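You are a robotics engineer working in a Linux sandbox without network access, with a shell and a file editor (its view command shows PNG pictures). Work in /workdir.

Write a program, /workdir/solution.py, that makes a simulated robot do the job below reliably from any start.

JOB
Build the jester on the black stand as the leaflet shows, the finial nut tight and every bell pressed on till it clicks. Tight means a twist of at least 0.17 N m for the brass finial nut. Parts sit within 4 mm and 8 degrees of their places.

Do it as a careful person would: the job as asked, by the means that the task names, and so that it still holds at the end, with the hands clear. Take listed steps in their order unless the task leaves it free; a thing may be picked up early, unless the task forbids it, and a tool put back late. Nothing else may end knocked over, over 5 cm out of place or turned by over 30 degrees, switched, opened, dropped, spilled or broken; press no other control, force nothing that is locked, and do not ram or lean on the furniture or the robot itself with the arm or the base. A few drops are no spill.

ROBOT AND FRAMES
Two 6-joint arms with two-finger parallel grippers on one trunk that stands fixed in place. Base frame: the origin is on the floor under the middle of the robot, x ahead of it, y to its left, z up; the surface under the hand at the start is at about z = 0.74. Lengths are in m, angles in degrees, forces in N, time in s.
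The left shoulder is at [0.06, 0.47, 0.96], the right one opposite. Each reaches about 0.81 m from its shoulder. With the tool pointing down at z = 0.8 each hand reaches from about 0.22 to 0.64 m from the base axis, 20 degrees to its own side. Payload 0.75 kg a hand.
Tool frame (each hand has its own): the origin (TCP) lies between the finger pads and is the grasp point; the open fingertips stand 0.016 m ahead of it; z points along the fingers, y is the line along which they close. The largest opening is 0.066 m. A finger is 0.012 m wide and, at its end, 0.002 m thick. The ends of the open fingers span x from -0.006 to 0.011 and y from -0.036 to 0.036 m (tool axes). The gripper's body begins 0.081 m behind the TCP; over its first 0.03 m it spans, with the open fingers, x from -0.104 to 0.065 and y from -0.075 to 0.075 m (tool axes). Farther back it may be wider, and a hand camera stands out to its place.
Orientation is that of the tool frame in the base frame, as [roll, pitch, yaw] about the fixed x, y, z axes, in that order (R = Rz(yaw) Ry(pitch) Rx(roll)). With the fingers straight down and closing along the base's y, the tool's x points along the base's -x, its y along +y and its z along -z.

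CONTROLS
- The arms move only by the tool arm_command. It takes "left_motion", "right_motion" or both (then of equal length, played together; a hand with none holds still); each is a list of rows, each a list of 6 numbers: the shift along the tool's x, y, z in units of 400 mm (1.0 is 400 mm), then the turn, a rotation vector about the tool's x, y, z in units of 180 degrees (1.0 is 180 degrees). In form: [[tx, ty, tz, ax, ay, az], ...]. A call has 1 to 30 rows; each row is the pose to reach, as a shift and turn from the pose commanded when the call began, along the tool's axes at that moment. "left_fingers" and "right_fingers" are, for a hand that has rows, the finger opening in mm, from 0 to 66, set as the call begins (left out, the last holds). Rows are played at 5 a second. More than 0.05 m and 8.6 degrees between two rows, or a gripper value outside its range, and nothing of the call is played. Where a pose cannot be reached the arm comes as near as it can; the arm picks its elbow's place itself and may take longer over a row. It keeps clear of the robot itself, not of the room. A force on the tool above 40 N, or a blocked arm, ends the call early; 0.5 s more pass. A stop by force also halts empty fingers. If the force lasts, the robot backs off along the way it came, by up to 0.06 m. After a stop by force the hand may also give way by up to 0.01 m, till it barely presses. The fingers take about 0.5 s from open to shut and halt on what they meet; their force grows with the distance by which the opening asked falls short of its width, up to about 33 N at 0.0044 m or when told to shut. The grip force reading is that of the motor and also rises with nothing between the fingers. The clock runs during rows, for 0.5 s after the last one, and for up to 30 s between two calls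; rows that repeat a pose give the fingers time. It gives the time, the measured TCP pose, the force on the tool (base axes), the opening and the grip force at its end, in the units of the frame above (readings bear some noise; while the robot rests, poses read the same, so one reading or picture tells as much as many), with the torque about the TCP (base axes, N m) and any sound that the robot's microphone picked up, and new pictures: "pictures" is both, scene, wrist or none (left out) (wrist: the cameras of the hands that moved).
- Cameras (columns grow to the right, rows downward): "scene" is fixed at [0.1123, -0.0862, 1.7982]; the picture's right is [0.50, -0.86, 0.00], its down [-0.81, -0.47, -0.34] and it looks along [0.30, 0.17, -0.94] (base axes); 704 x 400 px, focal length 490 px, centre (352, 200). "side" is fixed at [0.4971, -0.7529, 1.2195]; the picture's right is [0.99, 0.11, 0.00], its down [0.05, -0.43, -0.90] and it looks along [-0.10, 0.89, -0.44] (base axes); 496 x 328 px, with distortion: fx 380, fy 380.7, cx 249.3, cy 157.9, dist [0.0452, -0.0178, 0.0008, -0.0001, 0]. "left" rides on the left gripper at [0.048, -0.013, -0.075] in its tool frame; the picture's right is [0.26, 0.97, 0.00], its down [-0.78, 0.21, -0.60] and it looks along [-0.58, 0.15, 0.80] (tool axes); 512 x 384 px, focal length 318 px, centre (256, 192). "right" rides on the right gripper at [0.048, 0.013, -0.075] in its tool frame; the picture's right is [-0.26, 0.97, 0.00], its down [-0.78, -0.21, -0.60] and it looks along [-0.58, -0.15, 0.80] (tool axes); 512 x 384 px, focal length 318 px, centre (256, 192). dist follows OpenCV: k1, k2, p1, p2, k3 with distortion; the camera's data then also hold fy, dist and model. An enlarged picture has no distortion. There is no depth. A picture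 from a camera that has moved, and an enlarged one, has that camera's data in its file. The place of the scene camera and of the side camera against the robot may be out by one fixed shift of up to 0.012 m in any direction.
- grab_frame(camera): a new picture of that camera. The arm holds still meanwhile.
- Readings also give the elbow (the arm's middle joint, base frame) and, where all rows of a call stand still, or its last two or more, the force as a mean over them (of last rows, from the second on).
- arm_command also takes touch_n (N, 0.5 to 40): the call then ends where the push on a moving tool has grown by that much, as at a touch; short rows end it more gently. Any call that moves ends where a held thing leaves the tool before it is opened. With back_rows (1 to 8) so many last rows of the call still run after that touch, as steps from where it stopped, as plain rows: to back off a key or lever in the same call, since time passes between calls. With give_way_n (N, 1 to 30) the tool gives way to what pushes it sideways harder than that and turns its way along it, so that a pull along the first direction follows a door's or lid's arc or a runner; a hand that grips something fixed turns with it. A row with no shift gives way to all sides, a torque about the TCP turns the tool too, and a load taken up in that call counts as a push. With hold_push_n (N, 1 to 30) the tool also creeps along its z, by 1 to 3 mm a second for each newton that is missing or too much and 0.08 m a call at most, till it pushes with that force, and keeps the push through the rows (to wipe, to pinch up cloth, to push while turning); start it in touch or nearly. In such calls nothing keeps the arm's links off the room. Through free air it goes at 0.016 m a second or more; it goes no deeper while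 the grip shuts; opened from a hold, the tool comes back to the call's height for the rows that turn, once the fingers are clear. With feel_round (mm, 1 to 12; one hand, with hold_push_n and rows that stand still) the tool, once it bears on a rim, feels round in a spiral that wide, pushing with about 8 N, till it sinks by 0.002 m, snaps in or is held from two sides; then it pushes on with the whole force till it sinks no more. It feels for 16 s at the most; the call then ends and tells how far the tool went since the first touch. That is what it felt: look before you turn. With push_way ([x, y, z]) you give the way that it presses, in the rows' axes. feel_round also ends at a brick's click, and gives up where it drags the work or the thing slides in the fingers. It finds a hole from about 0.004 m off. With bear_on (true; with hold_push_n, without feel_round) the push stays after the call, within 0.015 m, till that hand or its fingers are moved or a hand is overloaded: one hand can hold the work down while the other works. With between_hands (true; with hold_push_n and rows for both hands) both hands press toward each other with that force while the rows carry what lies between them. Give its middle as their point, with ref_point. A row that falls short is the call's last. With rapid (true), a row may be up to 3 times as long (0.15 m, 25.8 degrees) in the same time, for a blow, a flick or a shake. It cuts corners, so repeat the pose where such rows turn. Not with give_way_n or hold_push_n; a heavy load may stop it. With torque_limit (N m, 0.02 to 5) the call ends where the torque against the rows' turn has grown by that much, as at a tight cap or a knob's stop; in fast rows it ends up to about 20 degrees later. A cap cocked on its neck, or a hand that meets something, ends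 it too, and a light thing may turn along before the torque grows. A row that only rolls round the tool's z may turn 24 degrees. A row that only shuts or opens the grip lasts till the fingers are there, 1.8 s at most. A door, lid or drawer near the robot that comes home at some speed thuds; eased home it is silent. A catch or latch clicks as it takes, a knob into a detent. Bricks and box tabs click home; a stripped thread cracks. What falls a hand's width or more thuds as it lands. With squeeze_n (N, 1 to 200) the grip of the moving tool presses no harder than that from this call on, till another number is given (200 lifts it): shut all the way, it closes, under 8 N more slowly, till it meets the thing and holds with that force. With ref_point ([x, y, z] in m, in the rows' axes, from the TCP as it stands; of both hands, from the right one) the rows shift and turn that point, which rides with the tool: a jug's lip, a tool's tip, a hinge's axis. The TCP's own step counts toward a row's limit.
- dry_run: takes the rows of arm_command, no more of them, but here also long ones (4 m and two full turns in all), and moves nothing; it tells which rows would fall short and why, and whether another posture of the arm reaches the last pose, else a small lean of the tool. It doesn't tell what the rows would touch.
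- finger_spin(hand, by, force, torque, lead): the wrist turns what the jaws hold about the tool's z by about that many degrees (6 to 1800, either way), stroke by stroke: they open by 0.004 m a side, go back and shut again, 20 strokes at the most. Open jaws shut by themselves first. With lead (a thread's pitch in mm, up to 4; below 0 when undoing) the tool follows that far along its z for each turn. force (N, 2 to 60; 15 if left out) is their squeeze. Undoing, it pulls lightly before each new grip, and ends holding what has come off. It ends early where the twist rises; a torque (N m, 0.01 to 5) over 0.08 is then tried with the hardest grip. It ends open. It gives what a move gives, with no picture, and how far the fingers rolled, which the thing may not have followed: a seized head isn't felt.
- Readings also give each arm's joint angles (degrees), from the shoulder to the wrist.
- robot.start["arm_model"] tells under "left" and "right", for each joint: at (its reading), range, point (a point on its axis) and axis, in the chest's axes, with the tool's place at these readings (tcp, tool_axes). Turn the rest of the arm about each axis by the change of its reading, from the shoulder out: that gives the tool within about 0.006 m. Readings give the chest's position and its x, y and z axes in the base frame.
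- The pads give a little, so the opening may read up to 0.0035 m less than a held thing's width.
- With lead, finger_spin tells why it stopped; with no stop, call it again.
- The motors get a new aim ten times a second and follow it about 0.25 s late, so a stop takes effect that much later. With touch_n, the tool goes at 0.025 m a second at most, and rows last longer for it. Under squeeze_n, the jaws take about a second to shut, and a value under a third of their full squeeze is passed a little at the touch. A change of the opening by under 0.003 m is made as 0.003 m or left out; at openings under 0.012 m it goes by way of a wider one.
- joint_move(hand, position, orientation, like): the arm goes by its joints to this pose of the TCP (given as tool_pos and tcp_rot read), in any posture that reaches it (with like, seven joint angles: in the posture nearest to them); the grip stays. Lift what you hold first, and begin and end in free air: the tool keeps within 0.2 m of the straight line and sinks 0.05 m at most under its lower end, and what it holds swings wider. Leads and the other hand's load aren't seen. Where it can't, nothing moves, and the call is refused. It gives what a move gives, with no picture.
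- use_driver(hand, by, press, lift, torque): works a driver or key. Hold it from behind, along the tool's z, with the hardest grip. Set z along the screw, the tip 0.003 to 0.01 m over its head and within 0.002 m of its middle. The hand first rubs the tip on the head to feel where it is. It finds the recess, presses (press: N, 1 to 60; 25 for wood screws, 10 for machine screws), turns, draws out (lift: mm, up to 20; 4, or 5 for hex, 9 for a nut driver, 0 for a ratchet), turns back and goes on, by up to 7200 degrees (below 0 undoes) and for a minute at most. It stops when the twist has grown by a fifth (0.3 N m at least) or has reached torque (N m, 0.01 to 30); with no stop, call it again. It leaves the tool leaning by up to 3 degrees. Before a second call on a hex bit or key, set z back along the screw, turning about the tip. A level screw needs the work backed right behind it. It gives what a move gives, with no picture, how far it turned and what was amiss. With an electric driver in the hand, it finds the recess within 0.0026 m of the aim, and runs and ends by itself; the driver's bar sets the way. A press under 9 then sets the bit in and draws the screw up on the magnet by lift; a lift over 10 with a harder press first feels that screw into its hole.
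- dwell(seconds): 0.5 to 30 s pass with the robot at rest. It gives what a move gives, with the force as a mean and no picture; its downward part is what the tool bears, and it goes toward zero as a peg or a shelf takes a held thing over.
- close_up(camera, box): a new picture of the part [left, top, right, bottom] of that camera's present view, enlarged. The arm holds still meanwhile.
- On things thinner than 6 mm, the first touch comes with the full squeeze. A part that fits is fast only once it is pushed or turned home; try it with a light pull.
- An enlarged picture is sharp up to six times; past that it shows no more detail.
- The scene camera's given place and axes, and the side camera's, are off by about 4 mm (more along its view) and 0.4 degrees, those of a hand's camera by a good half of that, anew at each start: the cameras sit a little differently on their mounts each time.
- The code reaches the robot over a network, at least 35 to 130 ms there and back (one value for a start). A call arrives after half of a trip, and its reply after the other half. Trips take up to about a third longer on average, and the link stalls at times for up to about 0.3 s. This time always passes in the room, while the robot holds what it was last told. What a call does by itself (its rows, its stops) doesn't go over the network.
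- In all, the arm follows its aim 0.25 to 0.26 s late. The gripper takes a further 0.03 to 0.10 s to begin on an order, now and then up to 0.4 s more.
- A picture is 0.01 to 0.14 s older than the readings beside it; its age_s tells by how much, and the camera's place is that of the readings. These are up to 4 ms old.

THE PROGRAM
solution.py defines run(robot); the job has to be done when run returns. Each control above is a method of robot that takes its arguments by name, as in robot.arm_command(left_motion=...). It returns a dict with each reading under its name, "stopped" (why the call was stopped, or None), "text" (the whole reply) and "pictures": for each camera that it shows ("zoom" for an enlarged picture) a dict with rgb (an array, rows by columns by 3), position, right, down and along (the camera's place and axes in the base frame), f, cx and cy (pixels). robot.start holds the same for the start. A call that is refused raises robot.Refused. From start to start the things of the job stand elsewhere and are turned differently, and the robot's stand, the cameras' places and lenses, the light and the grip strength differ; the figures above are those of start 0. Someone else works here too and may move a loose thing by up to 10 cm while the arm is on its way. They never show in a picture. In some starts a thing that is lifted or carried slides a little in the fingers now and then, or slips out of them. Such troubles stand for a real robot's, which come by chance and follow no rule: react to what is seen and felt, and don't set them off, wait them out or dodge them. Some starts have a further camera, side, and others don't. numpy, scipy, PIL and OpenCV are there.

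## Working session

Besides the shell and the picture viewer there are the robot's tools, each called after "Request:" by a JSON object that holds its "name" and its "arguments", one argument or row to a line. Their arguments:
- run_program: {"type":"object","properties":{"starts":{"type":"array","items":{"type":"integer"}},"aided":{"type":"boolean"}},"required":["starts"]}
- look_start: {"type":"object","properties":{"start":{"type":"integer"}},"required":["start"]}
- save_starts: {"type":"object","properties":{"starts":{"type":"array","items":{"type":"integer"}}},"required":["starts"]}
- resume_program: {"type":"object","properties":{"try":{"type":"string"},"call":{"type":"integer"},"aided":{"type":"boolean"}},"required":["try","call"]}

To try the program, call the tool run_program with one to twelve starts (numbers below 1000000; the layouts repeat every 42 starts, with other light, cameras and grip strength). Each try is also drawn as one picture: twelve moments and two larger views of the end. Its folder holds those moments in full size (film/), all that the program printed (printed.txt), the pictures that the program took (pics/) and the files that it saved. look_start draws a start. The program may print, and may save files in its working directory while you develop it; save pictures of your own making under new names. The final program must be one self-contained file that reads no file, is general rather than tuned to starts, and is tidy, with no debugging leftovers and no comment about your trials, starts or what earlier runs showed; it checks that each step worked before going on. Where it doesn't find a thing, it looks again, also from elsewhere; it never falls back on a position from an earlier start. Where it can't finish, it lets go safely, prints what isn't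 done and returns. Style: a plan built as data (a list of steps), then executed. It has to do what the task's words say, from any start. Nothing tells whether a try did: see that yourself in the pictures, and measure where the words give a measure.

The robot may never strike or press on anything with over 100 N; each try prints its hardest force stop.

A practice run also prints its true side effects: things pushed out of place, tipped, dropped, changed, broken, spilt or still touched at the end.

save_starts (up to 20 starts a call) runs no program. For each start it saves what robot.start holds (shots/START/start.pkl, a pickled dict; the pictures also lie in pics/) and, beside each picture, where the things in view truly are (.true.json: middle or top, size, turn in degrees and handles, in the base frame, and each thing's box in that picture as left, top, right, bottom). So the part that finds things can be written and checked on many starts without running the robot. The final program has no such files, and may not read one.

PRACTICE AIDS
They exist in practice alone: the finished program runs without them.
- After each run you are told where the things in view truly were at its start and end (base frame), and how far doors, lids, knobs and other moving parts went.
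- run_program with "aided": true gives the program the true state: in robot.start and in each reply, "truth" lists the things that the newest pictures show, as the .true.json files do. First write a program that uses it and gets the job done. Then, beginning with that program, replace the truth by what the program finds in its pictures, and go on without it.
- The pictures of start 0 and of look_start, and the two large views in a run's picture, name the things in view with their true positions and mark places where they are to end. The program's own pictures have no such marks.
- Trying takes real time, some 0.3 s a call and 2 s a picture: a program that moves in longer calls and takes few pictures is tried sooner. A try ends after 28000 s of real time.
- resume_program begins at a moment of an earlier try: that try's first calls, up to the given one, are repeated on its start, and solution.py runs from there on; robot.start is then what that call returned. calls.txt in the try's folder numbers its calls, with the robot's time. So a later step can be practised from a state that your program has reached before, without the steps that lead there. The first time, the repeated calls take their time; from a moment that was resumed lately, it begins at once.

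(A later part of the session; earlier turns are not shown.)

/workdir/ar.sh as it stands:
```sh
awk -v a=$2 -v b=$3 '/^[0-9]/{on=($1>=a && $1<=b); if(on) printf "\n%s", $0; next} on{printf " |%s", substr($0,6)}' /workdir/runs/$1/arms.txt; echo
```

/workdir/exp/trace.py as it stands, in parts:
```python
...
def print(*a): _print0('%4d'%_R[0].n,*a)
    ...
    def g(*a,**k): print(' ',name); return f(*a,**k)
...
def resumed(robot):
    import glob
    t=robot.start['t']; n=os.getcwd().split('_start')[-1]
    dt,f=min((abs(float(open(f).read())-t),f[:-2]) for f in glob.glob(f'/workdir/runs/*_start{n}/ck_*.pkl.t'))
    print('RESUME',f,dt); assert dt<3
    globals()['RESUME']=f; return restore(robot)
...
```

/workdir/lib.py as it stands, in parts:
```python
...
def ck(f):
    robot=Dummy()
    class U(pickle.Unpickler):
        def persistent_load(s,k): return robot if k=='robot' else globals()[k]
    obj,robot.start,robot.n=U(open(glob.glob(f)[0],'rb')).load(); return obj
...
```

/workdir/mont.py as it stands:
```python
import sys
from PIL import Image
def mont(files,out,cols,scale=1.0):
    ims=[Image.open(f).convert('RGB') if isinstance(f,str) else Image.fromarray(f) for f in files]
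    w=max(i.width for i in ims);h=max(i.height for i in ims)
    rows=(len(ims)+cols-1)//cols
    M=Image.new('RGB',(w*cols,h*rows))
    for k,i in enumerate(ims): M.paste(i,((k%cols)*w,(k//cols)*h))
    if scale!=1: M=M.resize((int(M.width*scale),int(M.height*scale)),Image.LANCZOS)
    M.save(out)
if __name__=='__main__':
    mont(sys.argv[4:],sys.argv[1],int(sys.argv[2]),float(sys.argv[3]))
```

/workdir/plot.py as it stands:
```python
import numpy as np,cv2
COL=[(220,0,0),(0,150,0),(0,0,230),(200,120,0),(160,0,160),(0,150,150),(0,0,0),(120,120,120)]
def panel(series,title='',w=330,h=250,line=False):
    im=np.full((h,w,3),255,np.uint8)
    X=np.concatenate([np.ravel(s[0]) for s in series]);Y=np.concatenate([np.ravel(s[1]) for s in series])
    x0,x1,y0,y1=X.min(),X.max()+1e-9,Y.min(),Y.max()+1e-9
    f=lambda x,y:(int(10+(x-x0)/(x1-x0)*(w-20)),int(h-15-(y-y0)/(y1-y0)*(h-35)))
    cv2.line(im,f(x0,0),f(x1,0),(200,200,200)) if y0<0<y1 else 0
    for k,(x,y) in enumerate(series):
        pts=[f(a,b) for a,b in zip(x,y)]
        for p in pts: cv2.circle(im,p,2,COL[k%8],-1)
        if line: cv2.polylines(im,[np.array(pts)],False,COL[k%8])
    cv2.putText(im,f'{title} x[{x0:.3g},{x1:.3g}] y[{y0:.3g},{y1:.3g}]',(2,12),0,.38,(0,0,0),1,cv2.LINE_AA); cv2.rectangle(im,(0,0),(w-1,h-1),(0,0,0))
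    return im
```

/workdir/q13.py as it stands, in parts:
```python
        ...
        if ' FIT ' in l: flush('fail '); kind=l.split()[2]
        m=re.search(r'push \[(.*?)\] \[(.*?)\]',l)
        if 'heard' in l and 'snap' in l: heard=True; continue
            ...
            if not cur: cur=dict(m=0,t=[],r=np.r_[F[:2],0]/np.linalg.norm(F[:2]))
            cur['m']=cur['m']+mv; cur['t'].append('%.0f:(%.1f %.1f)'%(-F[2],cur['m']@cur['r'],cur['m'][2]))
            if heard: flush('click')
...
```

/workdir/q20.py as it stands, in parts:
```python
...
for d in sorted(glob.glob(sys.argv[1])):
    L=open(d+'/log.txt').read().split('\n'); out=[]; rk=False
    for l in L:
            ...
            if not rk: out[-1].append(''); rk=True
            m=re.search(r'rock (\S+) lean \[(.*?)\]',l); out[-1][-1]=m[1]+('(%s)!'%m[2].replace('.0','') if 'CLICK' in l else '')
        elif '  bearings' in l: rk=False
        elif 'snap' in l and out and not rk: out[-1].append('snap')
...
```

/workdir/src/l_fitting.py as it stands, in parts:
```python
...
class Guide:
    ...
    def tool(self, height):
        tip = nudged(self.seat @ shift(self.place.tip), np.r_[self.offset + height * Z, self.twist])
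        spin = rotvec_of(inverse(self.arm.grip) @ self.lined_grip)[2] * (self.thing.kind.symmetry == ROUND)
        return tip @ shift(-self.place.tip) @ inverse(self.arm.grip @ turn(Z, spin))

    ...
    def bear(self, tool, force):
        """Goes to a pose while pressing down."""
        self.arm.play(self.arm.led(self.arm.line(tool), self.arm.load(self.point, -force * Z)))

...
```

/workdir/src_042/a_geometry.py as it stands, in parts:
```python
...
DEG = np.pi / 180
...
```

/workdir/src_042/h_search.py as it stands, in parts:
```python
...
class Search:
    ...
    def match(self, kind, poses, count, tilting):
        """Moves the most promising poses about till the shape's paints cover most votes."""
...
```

```bash
cd /workdir && cat > q21.py <<'EOF'
from lib import *
import re
rows=[]
for d in sorted(sum((glob.glob(p) for p in sys.argv[2:]),[])):
    cks=sorted(glob.glob(d+'/ck_*.pkl'))
    B=ck(cks[-1]); Q={}
    for l in open(d+'/arms.txt'):
        m=re.match(r'(\d+) (\w) q \[(.*?)\]',l)
        if m: Q[int(m[1])]=(B.arms[m[2]=='r'],np.array(m[3].split(),float)*DEG)
    L=open(d+'/log.txt').read().split('\n'); cur=None; kind=''; heard=False; nth=0
    def flush(res):
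        global cur,nth
        if cur and kind==sys.argv[1]: rows.append((abs(cur['y']),'%-7s %5d n%d %s y.in %5.2f z.in %5.2f yz %5.2f xz %5.2f h %.1f miss %.1f last %s pitch %s roll %.0f'%(d[5:].replace('start',''),cur['n'],nth,res,cur['y'],cur['z'],cur['yz'],cur['xz'],bear[2],norm(bear[:2]),cur['t'][-1],' '.join('%.0f'%p for p in cur['p']),cur['roll']))); nth+=1
        cur=None
    for l in L:
        if ' FIT ' in l: flush('fail '); kind=l.split()[2]; nth=0
        m=re.search(r'push \[(.*?)\] \[(.*?)\]',l)
        if 'heard' in l and 'snap' in l: heard=True; continue
        if m:
            F,mv=[np.array(g.split(),float) for g in m.groups()]
            if not cur:
                n=int(l.split()[0]); a,q=Q[n]; T=a.chain.tool(q); r=np.r_[F[:2],0]/(norm(F[:2])+1e-9)
                cur=dict(m=0,t=[],r=r,y=T[:3,1]@r,z=T[:3,2]@r,yz=T[2,1],xz=T[2,0],n=n,p=[],roll=0,s=np.sign(T[:3,1]@np.cross(Z,r)))
            cur['m']=cur['m']+mv; cur['t'].append('%.0f:(%.1f %.1f)'%(-F[2],cur['m']@cur['r'],cur['m'][2]))
            if heard: flush('click')
        if cur and 'grip1' in l: g=np.array(re.search(r'\[(.*?)\]',l)[1].split(),float); cur['p'].append(g[4]*cur['s']); cur['roll']+=g[3]
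        heard=False
        if '  bearings' in l: flush('fail '); bear=np.array(re.search(r'\[(.*?)\]',l)[1].split(),float)
for _,r in sorted(rows): print(r)
EOF
python3 q21.py gold 'runs/040*' | sed 's/  */ /g'
```

```text
040_58 1995 n0 click y.in 0.01 z.in -0.22 yz 0.00 xz -0.22 h -0.0 miss 0.5 last 13:(0.7 -1.7) pitch 0 roll 0
040_84 1898 n0 fail y.in -0.03 z.in 0.17 yz -0.00 xz -0.17 h 1.1 miss 0.4 last 17:(-2.5 -15.8) pitch 2 1 1 3 -10 0 roll 2
040_84 1684 n0 click y.in 0.04 z.in -0.35 yz 0.00 xz -0.35 h 0.6 miss 0.6 last 10:(0.6 -1.7) pitch roll 0
040_59 2977 n1 fail y.in 0.05 z.in 0.65 yz -0.00 xz -0.65 h 1.5 miss 0.2 last 10:(-0.8 -3.8) pitch 10 -4 roll -2
040_59 2966 n0 fail y.in 0.05 z.in 0.54 yz 0.04 xz -0.53 h 1.6 miss 0.3 last 16:(-0.4 -6.9) pitch 4 0 2 1 roll 1
040_59 2217 n0 fail y.in -0.06 z.in 0.31 yz -0.02 xz -0.31 h 1.2 miss 0.4 last 19:(-0.7 -16.3) pitch 4 5 1 8 -23 roll 4
040_59 2630 n0 fail y.in -0.06 z.in 0.55 yz -0.03 xz -0.55 h 1.4 miss 0.4 last 16:(-0.9 -7.0) pitch 1 2 2 -0 roll -0
040_59 2641 n1 fail y.in -0.10 z.in 0.67 yz -0.03 xz -0.67 h 2.8 miss 0.4 last 10:(-0.3 -4.3) pitch 10 -5 roll -1
040_59 2312 n0 fail y.in -0.10 z.in 0.55 yz -0.01 xz -0.55 h 1.4 miss 0.5 last 13:(-0.6 -4.5) pitch 5 1 -0 roll -1
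040_59 2333 n1 fail y.in -0.10 z.in 0.65 yz -0.02 xz -0.65 h 1.3 miss 0.3 last 13:(-0.6 -4.8) pitch 7 -3 3 roll -0
040_47 1727 n0 fail y.in -0.11 z.in 0.18 yz -0.00 xz -0.18 h 1.5 miss 0.3 last 19:(-1.2 -15.6) pitch 4 3 -0 -6 -1 roll -0
040_59 2357 n2 fail y.in -0.12 z.in 0.70 yz -0.03 xz -0.70 h 1.4 miss 0.3 last 13:(-0.7 -4.7) pitch 7 -4 0 roll -2
040_58 2152 n0 click y.in -0.15 z.in 0.74 yz -0.01 xz -0.74 h 1.3 miss 0.4 last 10:(-0.3 -2.7) pitch roll 0
040_59 2868 n0 fail y.in -0.16 z.in 0.54 yz -0.00 xz -0.55 h 1.5 miss 0.4 last 13:(-1.2 -6.4) pitch 14 -12 3 roll 1
040_59 2877 n1 fail y.in -0.21 z.in 0.57 yz 0.01 xz -0.59 h 1.2 miss 0.2 last 16:(-1.2 -6.6) pitch 2 -2 6 -1 roll 1
040_59 2128 n0 fail y.in -0.24 z.in 0.64 yz -0.02 xz -0.65 h 1.5 miss 0.4 last 16:(-1.9 -10.2) pitch 2 0 6 -6 roll 2
040_47 1818 n0 click y.in -0.24 z.in 0.17 yz -0.03 xz -0.17 h 1.0 miss 0.5 last 19:(-1.2 -17.0) pitch 2 -0 3 roll 0
040_84 1561 n0 fail y.in 0.25 z.in -0.35 yz 0.02 xz -0.36 h 0.9 miss 0.1 last 16:(1.0 -6.8) pitch 1 3 -3 2 roll 0
040_47 1667 n1 click y.in -0.28 z.in 0.60 yz -0.01 xz -0.62 h 1.7 miss 0.1 last 13:(-1.3 -4.4) pitch 6 roll -0
040_59 2441 n0 fail y.in -0.28 z.in 0.54 yz -0.04 xz -0.56 h 1.5 miss 0.3 last 16:(-1.1 -9.9) pitch 6 3 -7 0 roll -1
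040_59 2769 n0 fail y.in -0.30 z.in 0.30 yz -0.03 xz -0.31 h 1.2 miss 0.4 last 19:(-0.4 -18.7) pitch 4 2 2 21 -37 roll -11
040_84 2114 n0 fail y.in -0.31 z.in 0.53 yz -0.00 xz -0.55 h 1.5 miss 0.2 last 16:(-3.3 -7.8) pitch 5 1 -6 -0 roll 0
040_59 2532 n0 fail y.in -0.31 z.in 0.15 yz -0.06 xz -0.14 h 0.5 miss 0.1 last 16:(0.2 -8.3) pitch 6 -0 -2 1 roll -0
040_47 1658 n0 fail y.in -0.33 z.in 0.48 yz -0.00 xz -0.51 h 1.0 miss 0.4 last 13:(-0.5 -6.4) pitch 5 1 -0 roll 0
040_84 2137 n1 fail y.in -0.33 z.in 0.53 yz 0.01 xz -0.56 h 1.7 miss 0.3 last 19:(-4.1 -15.2) pitch 5 -4 0 6 10 roll -0
040_61 1609 n0 click y.in 0.42 z.in 0.37 yz 0.02 xz -0.40 h 1.2 miss 0.3 last 13:(-1.5 -5.4) pitch 0 roll -0
040_48 1433 n0 click y.in 0.45 z.in 0.27 yz 0.03 xz -0.29 h 1.0 miss 0.5 last 16:(-1.1 -3.4) pitch 0 1 roll -0
040_58 2208 n0 click y.in -0.46 z.in 0.16 yz 0.00 xz -0.18 h 0.6 miss 0.6 last 13:(0.7 -2.0) pitch 1 roll 0
040_84 2239 n0 click y.in -0.50 z.in 0.14 yz -0.00 xz -0.16 h 0.8 miss 0.5 last 17:(-2.0 -15.7) pitch 2 1 0 3 roll -1
040_51 1706 n0 click y.in 0.52 z.in 0.26 yz 0.04 xz -0.29 h 1.2 miss 0.4 last 16:(-0.7 -7.7) pitch 2 2 roll 1
040_59 3008 n2 fail y.in 0.54 z.in 0.60 yz 0.02 xz -0.70 h 1.4 miss 0.4 last 16:(-0.4 -6.8) pitch 4 2 -5 3 roll 6
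040_55 1885 n0 fail y.in -0.55 z.in 0.36 yz -0.01 xz -0.42 h 1.1 miss 0.5 last 16:(-0.5 -7.4) pitch 3 4 -1 -1 roll -0
040_55 1915 n1 click y.in -0.55 z.in 0.44 yz -0.02 xz -0.51 h 0.4 miss 1.3 last 13:(-0.5 -3.7) pitch 3 roll -0
040_51 1496 n0 fail y.in 0.58 z.in 0.44 yz 0.01 xz -0.53 h 1.2 miss 0.3 last 16:(-2.4 -8.9) pitch 3 2 -1 -0 roll 3
040_51 1507 n1 fail y.in 0.60 z.in 0.50 yz 0.01 xz -0.61 h 2.0 miss 0.6 last 10:(-1.2 -2.0) pitch 4 -0 roll -1
040_51 1589 n0 click y.in 0.61 z.in 0.44 yz 0.03 xz -0.53 h 1.4 miss 0.4 last 10:(-0.9 -2.9) pitch roll 0
040_55 1792 n0 fail y.in -0.63 z.in 0.50 yz -0.02 xz -0.63 h 1.3 miss 0.5 last 16:(-1.9 -6.3) pitch 6 6 -5 1 roll -0
040_48 1624 n0 click y.in -0.64 z.in 0.32 yz -0.01 xz -0.42 h 1.1 miss 0.4 last 10:(-0.3 -2.2) pitch roll 0
040_56 2203 n0 click y.in -0.66 z.in -0.36 yz -0.02 xz -0.50 h 1.2 miss 0.2 last 13:(-0.6 -3.4) pitch -0 roll 0
040_55 1803 n1 fail y.in -0.68 z.in 0.53 yz -0.01 xz -0.71 h 1.6 miss 0.6 last 16:(-2.2 -6.4) pitch 9 2 -0 -0 roll 2
040_56 2275 n0 click y.in -0.72 z.in 0.29 yz -0.01 xz -0.41 h 1.3 miss 0.7 last 10:(-1.1 -2.3) pitch roll 0
040_59 1994 n0 fail y.in 0.72 z.in 0.55 yz -0.00 xz -0.80 h 1.5 miss 0.4 last 19:(0.8 -15.6) pitch 1 1 2 -146 -13 roll 16
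040_55 1521 n0 click y.in 0.74 z.in 0.20 yz 0.01 xz -0.29 h 1.1 miss 0.4 last 10:(-1.0 -4.7) pitch roll 0
040_59 2678 n2 fail y.in -0.75 z.in 0.50 yz -0.04 xz -0.72 h 1.4 miss 0.2 last 16:(-0.4 -3.0) pitch 4 -1 1 -0 roll -1
040_55 1580 n0 fail y.in 0.76 z.in -0.37 yz 0.02 xz -0.58 h 1.2 miss 0.8 last 16:(4.7 -16.2) pitch -0 5 109 27 roll -12
040_55 1659 n0 click y.in 0.77 z.in -0.40 yz 0.02 xz -0.66 h 2.8 miss 0.5 last 13:(0.3 -5.9) pitch 6 roll -2
040_48 1500 n0 click y.in 0.82 z.in -0.32 yz 0.03 xz -0.58 h 1.5 miss 0.3 last 13:(-2.4 -2.2) pitch -1 roll -0
040_61 1551 n0 click y.in 0.82 z.in -0.37 yz 0.04 xz -0.70 h 1.2 miss 0.2 last 13:(-0.3 -9.7) pitch -1 roll -1
040_51 1428 n0 click y.in 0.82 z.in -0.43 yz 0.03 xz -0.79 h 1.2 miss 0.5 last 16:(-0.4 -6.8) pitch -0 2 roll 1
040_61 1665 n0 click y.in -0.84 z.in 0.18 yz -0.03 xz -0.29 h 0.9 miss 0.3 last 13:(-1.0 -4.7) pitch 2 roll 0
040_55 1715 n0 click y.in -0.84 z.in 0.22 yz -0.03 xz -0.37 h 0.8 miss 0.5 last 13:(-1.1 -3.0) pitch -0 roll -1
040_56 2065 n0 fail y.in 0.86 z.in 0.26 yz 0.09 xz -0.36 h 1.7 miss 0.6 last 16:(-3.5 -9.8) pitch 5 -0 1 -0 roll 4
040_56 2076 n1 click y.in 0.87 z.in 0.31 yz 0.12 xz -0.45 h 2.0 miss 0.7 last 16:(-1.4 -13.2) pitch 3 -0 roll 1
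040_51 1650 n0 click y.in -0.91 z.in 0.23 yz -0.02 xz -0.51 h 1.5 miss 0.1 last 10:(-1.3 -2.1) pitch roll 0
040_57 1882 n0 click y.in -0.93 z.in -0.09 yz -0.04 xz -0.36 h 0.8 miss 0.3 last 10:(-2.2 -2.8) pitch roll 0
040_59 1856 n0 click y.in -0.93 z.in -0.16 yz -0.02 xz -0.49 h 0.8 miss 0.4 last 10:(-0.7 -2.3) pitch roll 0
040_57 1809 n0 click y.in 0.94 z.in 0.22 yz 0.02 xz -0.61 h 1.3 miss 0.5 last 10:(-1.0 -1.3) pitch roll 0
040_61 1745 n1 click y.in -0.94 z.in 0.27 yz -0.11 xz -0.56 h 1.8 miss 0.4 last 16:(2.1 -11.7) pitch 1 1 roll -1
040_84 1773 n0 click y.in -0.95 z.in -0.08 yz -0.04 xz -0.37 h 0.2 miss 0.9 last 13:(-1.4 -2.7) pitch -0 roll 0
040_59 3116 n0 click y.in -0.95 z.in -0.26 yz -0.01 xz -0.82 h 1.4 miss 0.6 last 13:(-0.8 -2.4) pitch 2 roll 0
040_61 1734 n0 fail y.in -0.95 z.in 0.17 yz -0.03 xz -0.48 h 1.4 miss 0.7 last 16:(0.9 -6.3) pitch 0 1 -1 -0 roll -2
040_59 1793 n0 click y.in 0.96 z.in 0.19 yz 0.03 xz -0.62 h 1.5 miss 0.3 last 16:(-3.7 -10.7) pitch 1 -0 roll -0
040_58 2085 n0 click y.in -0.96 z.in -0.03 yz -0.03 xz -0.24 h 0.9 miss 0.3 last 13:(-1.9 -2.4) pitch 0 roll 0
040_59 1720 n0 fail y.in 0.97 z.in 0.18 yz 0.04 xz -0.61 h 1.5 miss 0.3 last 16:(1.8 -15.2) pitch 1 3 -0 42 roll -20
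040_48 1560 n0 click y.in -0.97 z.in 0.11 yz -0.02 xz -0.40 h 1.1 miss 0.2 last 13:(-1.7 -2.4) pitch 1 roll -0
040_47 1529 n0 click y.in 0.98 z.in 0.16 yz 0.04 xz -0.70 h 1.2 miss 0.8 last 16:(-2.4 -8.9) pitch 4 0 roll -4
040_59 1918 n0 click y.in 0.99 z.in 0.09 yz 0.03 xz -0.40 h 1.1 miss 0.3 last 10:(-2.8 -3.2) pitch roll 0
040_47 1593 n0 click y.in -0.99 z.in 0.01 yz -0.04 xz -0.25 h 0.8 miss 0.4 last 16:(-4.5 -8.4) pitch -1 2 roll -1
040_57 1951 n0 click y.in 1.00 z.in 0.03 yz 0.04 xz -0.24 h 1.0 miss 0.6 last 16:(-1.8 -5.4) pitch 0 0 roll 1
040_84 1837 n0 click y.in 1.00 z.in 0.03 yz 0.02 xz -0.24 h 0.8 miss 0.6 last 10:(-0.2 -1.9) pitch roll 0
```

```bash
cd /workdir && ls && wc -l src/*.py && cat src/l_fitting.py
```

```text
ar.sh
b.sh
e1.py
e2.py
e3.py
e39.py
e39b.py
e39c.py
e4.py
e5.py
ed.py
exp
f.sh
last.sh
lg.sh
lib.py
m0.py
m0.txt
m1.py
m1.txt
m2.py
m2.txt
m3.py
m3.txt
m4.py
m4.txt
m5.py
m5.txt
m6.py
m6.txt
m7.py
m7.txt
m8.py
m8.txt
mk.sh
mock.py
mont.py
o1.txt
o2.txt
old
p1.py
p2.py
p3.py
p4.py
p5.py
p6.py
p7.py
pics
plot.py
q1.py
q10.py
q11.py
q12.py
q13.py
q14.py
q15.py
q16.py
q17.py
q18.py
q19.py
q2.py
q20.py
q21.py
q3.py
q4.py
q5.py
q6.py
q7.py
q8.py
q9.py
r1.py
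r2.py
r3.py
r4.py
runs
s1.py
s2.py
s3.py
s4.py
s5.py
s6.py
shots
solution.py
src
src_033
src_037
src_038
src_039
src_040
src_042
start0
sum.sh
t1.py
u1.py
u3.py
u4.py
u5.py
u6.py
v
xs.py
xs.sh
   124 src/a_geometry.py
   315 src/b_shapes.py
   118 src/c_chain.py
   196 src/d_picture.py
   156 src/e_fit.py
   176 src/f_arm.py
   242 src/g_bench.py
   173 src/h_search.py
   166 src/i_handling.py
   105 src/j_survey.py
   214 src/k_hands.py
   346 src/l_fitting.py
   122 src/m_nut.py
   186 src/n_plan.py
  2639 total


# ---------------------------------------------------------------- measuring what is built

def follow_host(bench, host, pictures):
    """Notes where whole pictures show a built thing; tells whether they do."""
    tilt = 0 if host.kind is STAND else 2
    freedom = free([2.5 * MM, 2.5 * MM, tilt * MM], [tilt, tilt, 2 * tilt], about=host.middle - origin(host.pose))
    seen = bench.refit(host, freedom, pictures)
    if seen.share > 0.45 * host.kind.clarity:
        bench.follow(host, seen.pose)
    return seen.share > 0.45 * host.kind.clarity


def likeliest_pose(search, stand, built):
    """The pose of the stand, near the supposed one, at which the paints of what is built get most votes."""
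    points, paints = [], []
    for thing in built:
        shape = thing.kind.shape
        shown = (shape.paints == thing.kind.paint) & (shape.normals[:, 2] > -0.3)
        points.extend(carry(inverse(stand.pose) @ thing.pose, thinned(shape.skin[shown[shape.skin_faces]], 9 * MM)))
        paints += [thing.kind.paint] * (len(points) - len(paints))
    weights = np.where(np.equal(paints, DARK), 0.3, 1)

    def best_of(poses):
        marks = sum(np.maximum(votes, 0) @ weights for _, votes in search.poll(paints, carry(poses, points)))
        return -marks.max(), poses[marks.argmax()]

    pose = stand.pose
    for steps in (np.arange(-130, 131, 10) * MM, np.arange(-14, 15, 2) * MM):
        poses = shift(lattice(steps, steps, [0])) @ pose
        pose = cheapest(best_of(poses @ spin) for spin in turn(Z, np.arange(-45, 45, 5) * DEG))[1]
    return pose


def find_stand(bench, arm):
    """Looks from afar for the stand with all that is on it."""
    stand = bench.those(STAND)[0]
    before, built = stand.pose, [thing for thing in bench.things if thing.host or thing is stand]
    base = next((thing for thing in built if thing.kind is RUFF), stand)
    others = [thing for thing in bench.things if thing not in built]
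    search = Search(bench, bench.views(arm, base, 30, radius=0.22)[0], others)
    bench.move(stand, likeliest_pose(search, stand, built))
    pictures = bench.views(arm, base, 42)[1]
    for _ in range(2):
        seen = bench.refit(base, free([3 * MM, 3 * MM, 0], [0, 0, 4 * (base is not stand)]), pictures)
        bench.move(stand, seen.pose @ inverse(base.pose) @ stand.pose)
    if seen.share < 0.45 * base.kind.clarity:
        bench.move(stand, before)
    follow_face(bench, arm)


def follow_face(bench, arm):
    """Settles by the head's white half, if that is on, which of its four ways the stand is turned."""
    for head in [head for head in bench.those(HEAD) if head.host]:
        lights, whites = [], []
        for picture in bench.views(arm, head, 45, radius=0.07)[0]:
            uv = picture.pixels(4)
            faces = np.array([nearest_faces(picture, [(HEAD.shape, pose)], uv) for pose in head.pose @ spins(4)])
            seen = faces[0, 0] < nearest_faces(picture, bench.bodies(head) + picture.hands, uv)[0]
            lights.extend(sample(picture.rgb, uv).min(1)[seen])
            whites.extend(faces[:, 1, seen].T == WHITE)
        bench.move(head.host, head.host.pose @ spins(4)[np.argmax((lights - np.mean(lights)) @ whites)])


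def sight_host(bench, arm, host, mouth):
    """Measures where a built thing is, above all round its point that is to take the next one."""
    kind = host.kind
    for _ in range(2):
        point = carry(host.pose, mouth)
        whole, close = bench.views(arm, host, 42, point, 0.03 if kind is STAND else 0.022)
        if not follow_host(bench, host, whole):
            find_stand(bench, arm)
        if norm(carry(host.pose, mouth) - point) < 8 * MM:
            break
    seen = bench.refit(host, free([1.2 * MM, 1.2 * MM, 0.7 * MM], [0, 0, 2]), close)
    if kind in (STAND, CROWN):
        starts = host.pose @ turn(Z, np.arange(-40, 41, 10) * DEG)
        seen = seen.or_else(bench.refit(host, free([1.5 * MM, 1.5 * MM, 0.7 * MM], [0, 0, 5]), close, starts), 1.05)
    if seen.share < 0.4 * kind.clarity:
        raise Setback('the %s is not where it was' % kind.name)
    bench.follow(host, seen.pose)


def is_seated(bench, arm, thing, host, seat):
    """Looks whether a thing is on its seat; notes its pose if it is near."""
    thing.pose = host.pose @ seat
    whole, close = bench.views(arm, thing, 45)
    follow_host(bench, host, whole)
    thing.pose = seat = host.pose @ seat
    seen = bench.refit(thing, free([1.5 * MM, 1.5 * MM, 3 * MM], 3, about=thing.middle - origin(seat)), close)
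    off = gap(seat, seen.pose) * np.r_[[1] * 5, thing.kind.symmetry != ROUND]
    thing.pose = seen.pose
    return seen.share > 0.45 * thing.kind.clarity and norm(off[:3]) < 3.5 * MM and norm(off[3:]) < 10 * DEG


# ---------------------------------------------------------------- fitting things on

HOVER = 0.012
WRIGGLES = np.array([4 * Z, -4 * Z, 3 * X, 3 * Y, -3 * X, -3 * Y, 8 * Z, -8 * Z]) * DEG
ROCKING_ROUND = np.r_[ring_of(DEG, 6), [[DEG, 0], [0, 0]]] @ [X, Y]
PRESSES = [(7, 0), (8, 3.5), (9.5, 7), (11, 3.5), (13, 6), (16, 3), (19, 3)]


def align(bench, picture, thing, least):
    """Shifts a picture's camera so that it shows a thing where that is known to be; tells whether it shows it."""
    picture.slack, picture.doubt = EXACT, 3 * MM
    seen = bench.refit(thing, free([2 * MM, 2 * MM, 0], 0, picture.pose), [picture], shape=SLIT_BELLS.get(thing.kind))
    picture.pose = shift(origin(thing.pose - seen.pose)) @ picture.pose
    return seen.share > least * thing.kind.clarity and seen.length > 0.015


class Guide:
    """Moves a held thing along the vertical through its seat; heights count from there."""

    def __init__(self, bench, arm, place, host):
        self.bench, self.arm, self.thing, self.place, self.host = bench, arm, arm.held, place, host
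        self.offset, self.twist = np.zeros(3), np.zeros(3)
        self.turn, self.vantages = None, []
        self.first_grip = self.lined_grip = arm.grip
        self.host_at_rest = host.pose
        bench.sounds.clear()

    @property
    def seat(self):
        return self.host.pose @ self.turn

    @property
    def point(self):
        return carry(self.arm.grip, self.place.tip)

    @property
    def miss(self):
        return carry(self.arm.pose, self.point) - carry(self.seat, self.place.tip)

    @property
    def height(self):
        return self.miss[2]

    @property
    def is_astray(self):
        """Whether the thing has slid off beside a small seat."""
        return self.host.kind is not STAND and norm(self.miss[:2]) > 10 * MM

    @property
    def is_deep(self):
        """Whether the thing is so far on that it may be let go."""
        return self.bench.clicked or self.height < min(self.place.entry - 8 * MM, 0.03) and not self.is_astray

    @property
    def slip(self):
        """How far the thing has tipped in the fingers since it was lined up."""
        return norm(self.arm.grip[:3, 2] - self.lined_grip[:3, 2])

    @property
    def creep(self):
        """How far the thing has slid in the fingers since it was taken."""
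        return carry(self.arm.grip - self.first_grip, self.thing.kind.shape.middle)

    @property
    def is_awry(self):
        """Whether a push might drive the thing out of the fingers."""
        return abs(self.creep[0]) > 2.5 * MM or abs(self.creep[2]) > 7 * MM

    def tool(self, height):
        tip = nudged(self.seat @ shift(self.place.tip), np.r_[self.offset + height * Z, self.twist])
        spin = rotvec_of(inverse(self.arm.grip) @ self.lined_grip)[2] * (self.thing.kind.symmetry == ROUND)
        return tip @ shift(-self.place.tip) @ inverse(self.arm.grip @ turn(Z, spin))

    def line_up(self):
        """Brings the thing over its seat, and for a small seat the other hand's camera beside it."""
        bench, arm, place, host = self.bench, self.arm, self.place, self.host
        cost, seat = Holds(bench, arm, self.thing, present_grasp(arm), host.pose @ place.turns, place.rise).best(0)
        if cost == np.inf or self.thing.kind in BELLS and arm.grip[2, 2] > -0.5:
            raise Setback('the %s cannot be seated as it is held' % self.thing.kind.name)
        if self.thing.kind is HEAD:
            host.pose = seat @ inverse(place.seat)
        self.turn, self.lined_grip = inverse(host.pose) @ seat, arm.grip
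        bench.make_way_for(arm)
        bench.travel(arm, arm.chain.joints(self.tool(place.rise)))
        arm.settle(self.tool(place.entry + HOVER), -Z, self.point, 0.8 * MM)
        self.choose_vantages()
        self.take_bearings()

    def choose_vantages(self):
        """Finds postures from which the other hand's camera sees a small seat from new sides."""
        other, mouth = self.bench.other(self.arm), carry(self.host.pose, self.place.mouth)
        self.vantages, camera = [], self.arm.pose @ self.arm.chain.lens
        with contextlib.suppress(Setback):
            for aside in (90, 65)[:(self.host.kind is not STAND) + (self.thing.kind in HORNS)]:
                ways = swing(tool_axes(azimuth(mouth - origin(camera)) + np.array([-aside, aside]) * DEG, 59 * DEG), Z)
                self.vantages.append(self.bench.vantage(other, [self.host, self.thing], ways, mouth + 8 * MM * Z, 0.018))
                camera = other.chain.predict(self.vantages[-1])[0]

    def side_views(self):
        """The other hand's pictures of the seat that show the thing too."""
        other, pictures = self.bench.other(self.arm), []
        for posture in sorted(self.vantages, key=lambda q: norm(q - other.goal)):
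            with contextlib.suppress(NoWay):
                if norm(posture - other.goal) > DEG:
                    self.bench.view(other, posture)
                pictures.append(self.bench.shoot(other, carry(self.host.pose, self.place.mouth) + HOVER * Z, 0.03))
        return [picture for picture in pictures if align(self.bench, picture, self.thing, 0.3)]

    def take_bearings(self):
        """Sees how the thing sits in the fingers, and just where its seat is from there."""
        bench, arm, host = self.bench, self.arm, self.host
        mouth, held = carry(host.pose, self.place.mouth), check_grip(bench, arm)
        pictures = [bench.shoot(arm) if host.kind is STAND else bench.shoot(arm, mouth, 0.022)]
        pictures[0].slack = EXACT
        sides = self.side_views()
        if sides:
            for side in sides:
                side.slack = MM
            fit_grip(bench, arm, [held] + sides)
            pictures += [side for side in sides if align(bench, side, self.thing, 0.4)]
        seen = bench.refit(host, free([1.2 * MM, 1.2 * MM, 0.9 * MM], [0, 0, 1]), pictures)
        if self.thing.kind in BELLS:
            starts = shift([-8 * MM * Z, -4 * MM * Z, 0 * Z, 4 * MM * Z, self.miss]) @ host.pose
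            freedom = free([MM, MM, 2 * MM], 2, about=mouth - origin(host.pose))
            seen = seen.or_else(bench.refit(host, freedom, pictures, starts), 1.5)
        if host.kind is CROWN:
            starts = host.pose @ turn(Z, np.arange(-16, 17, 8) * DEG)
            seen = seen.or_else(bench.refit(host, free([3 * MM, 3 * MM, MM], [0, 0, 4]), pictures, starts), 1.1)
        dangles = carry(seen.pose - self.host_at_rest, self.place.mouth)[2] > 6 * MM
        if seen.share > 0.5 * host.kind.clarity and host.kind is not STAND and not dangles:
            bench.follow(host, seen.pose)
        elif seen.share < 0.25 * host.kind.clarity and seen.length > 0.05 * seen.share:
            raise Setback('the %s has moved' % host.kind.name)

    def press(self, force):
        self.arm.exert(self.arm.q, self.point, np.outer([-force] * 3, Z))

    def bear(self, tool, force):
        """Goes to a pose while pressing down."""
        self.arm.play(self.arm.led(self.arm.line(tool), self.arm.load(self.point, -force * Z)))

    def wriggle(self):
        """Turns the caught thing this way and that under a push; stays at a turn that lets it sink, if one does."""
        height, twist = self.height, self.twist
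        self.offset = self.miss * [1, 1, 0]
        for self.twist in np.r_[twist + WRIGGLES, [twist]]:
            self.bear(self.tool(height), 8)
            if self.height < height - 2 * MM:
                return True
        return False

    def urge(self, goal, forces):
        for force in forces:
            self.press(force)
            if self.height < goal + 1.4 * MM or self.bench.clicked or self.is_astray:
                return True
        return False

    def sink(self, height, stride):
        """Goes down stride by stride, pressing and wriggling where the thing hangs back; False if it is held up."""
        goal, gentle = self.height, (5, 8) if self.thing.kind in (NUT, *HORNS) else (6, 11)
        while goal > height and not self.is_astray:
            goal = max(height, min(goal, self.height) - stride)
            self.arm.glide(self.tool(goal), max(2 * MM, stride / 5))
            if self.height > goal + 2.5 * MM and not self.urge(goal, gentle):
                caught = self.height < self.place.entry - 4 * MM
                if caught and self.wriggle():
                    goal = self.height
                elif not (self.is_deep and self.urge(goal, (18, 25))):
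                    return False
        return not self.is_astray

    def lift(self):
        self.arm.ease()
        self.arm.slide((self.place.entry + HOVER - self.height) * Z, 3 * MM)
        self.arm.take_aim()
        self.twist = np.zeros(3)
        self.take_bearings()

    def enter(self):
        """Gets the thing started: where it lands on the rim, it is lifted and tried at the next likeliest place."""
        entry, places = self.place.entry, lattice(*[np.arange(-4, 4.1, 0.25) * MM] * 2, [0])
        belief = np.exp(-dot(places, places) / (2 * (1.3 * MM) ** 2))
        for _ in range(10):
            if self.slip > 8 * DEG:
                self.line_up()
                continue
            self.offset = places[belief.argmax()]
            self.arm.settle(self.tool(entry + 4 * MM), -Z, self.point)
            if self.sink(max(0, entry - 22 * MM), 10 * MM if entry < 8 * MM else 7 * MM) or self.is_deep:
                return
            for tried in (self.offset, self.miss):
                belief *= 1 - 0.65 * np.exp(-(norm((places - tried)[:, :2], axis=1) / (1.1 * MM)) ** 4)
            self.lift()
        raise Setback('the %s does not go on' % self.thing.kind.name)


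def slide_home(guide):
    guide.enter()
    if not guide.sink(0, 15 * MM) and not guide.is_deep:
        raise Setback('the %s jams' % guide.thing.kind.name)
    for force in (6, 12):
        guide.press(force)


def set_on_thread(guide):
    """Sets the nut on the tip of the thread, till the cameras show it resting there squarely."""
    for _ in range(4):
        guide.enter()
        guide.press(7)
        guide.take_bearings()
        if guide.height < 3 * MM and norm(guide.miss[:2]) < 2 * MM and guide.slip < 8 * DEG:
            return guide.press(10)
        guide.lift()
    raise Setback('the nut does not sit on the thread')


def press_bell(guide):
    """Presses ever harder, tipping along with the host and rocking round, as a bell clicks only when square to its pin."""
    bench, arm, bell, creep = guide.bench, guide.arm, guide.thing, guide.creep
    foot, upright = origin(bell.pose), frame(rotvec_of(arm.pose))
    lever = foot - origin(guide.host.pose)
    for force, rocking in PRESSES:
        guide.press(force)
        moved = origin(bell.pose) - foot
        for tilt in rocking * ROCKING_ROUND[:8 if rocking else 1]:
            if bench.clicked or norm(origin(bell.pose) - foot) > 0.015:
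                return
            tool = frame(np.cross(lever, moved) / dot(lever, lever) + tilt, foot + moved) @ upright @ shift(-guide.point)
            guide.bear(tool, force)
        if not bench.clicked:
            check_grip(bench, arm)
        if bench.clicked or guide.slip > 18 * DEG or guide.is_awry or norm(guide.creep - creep) > 4 * MM:
            return


def click_on(guide):
    for attempt in range(5):
        guide.enter()
        if not guide.bench.clicked:
            guide.take_bearings()
            centred = norm(guide.miss[:2]) < (1.3 + 0.4 * attempt) * MM and guide.slip < 10 * DEG
            if centred and guide.height < guide.place.entry + (1 + attempt) * MM:
                press_bell(guide)
        if guide.bench.clicked:
            return
        guide.lift()
        if guide.is_awry:
            break
    raise Setback('the %s does not click' % guide.thing.kind.name)
```

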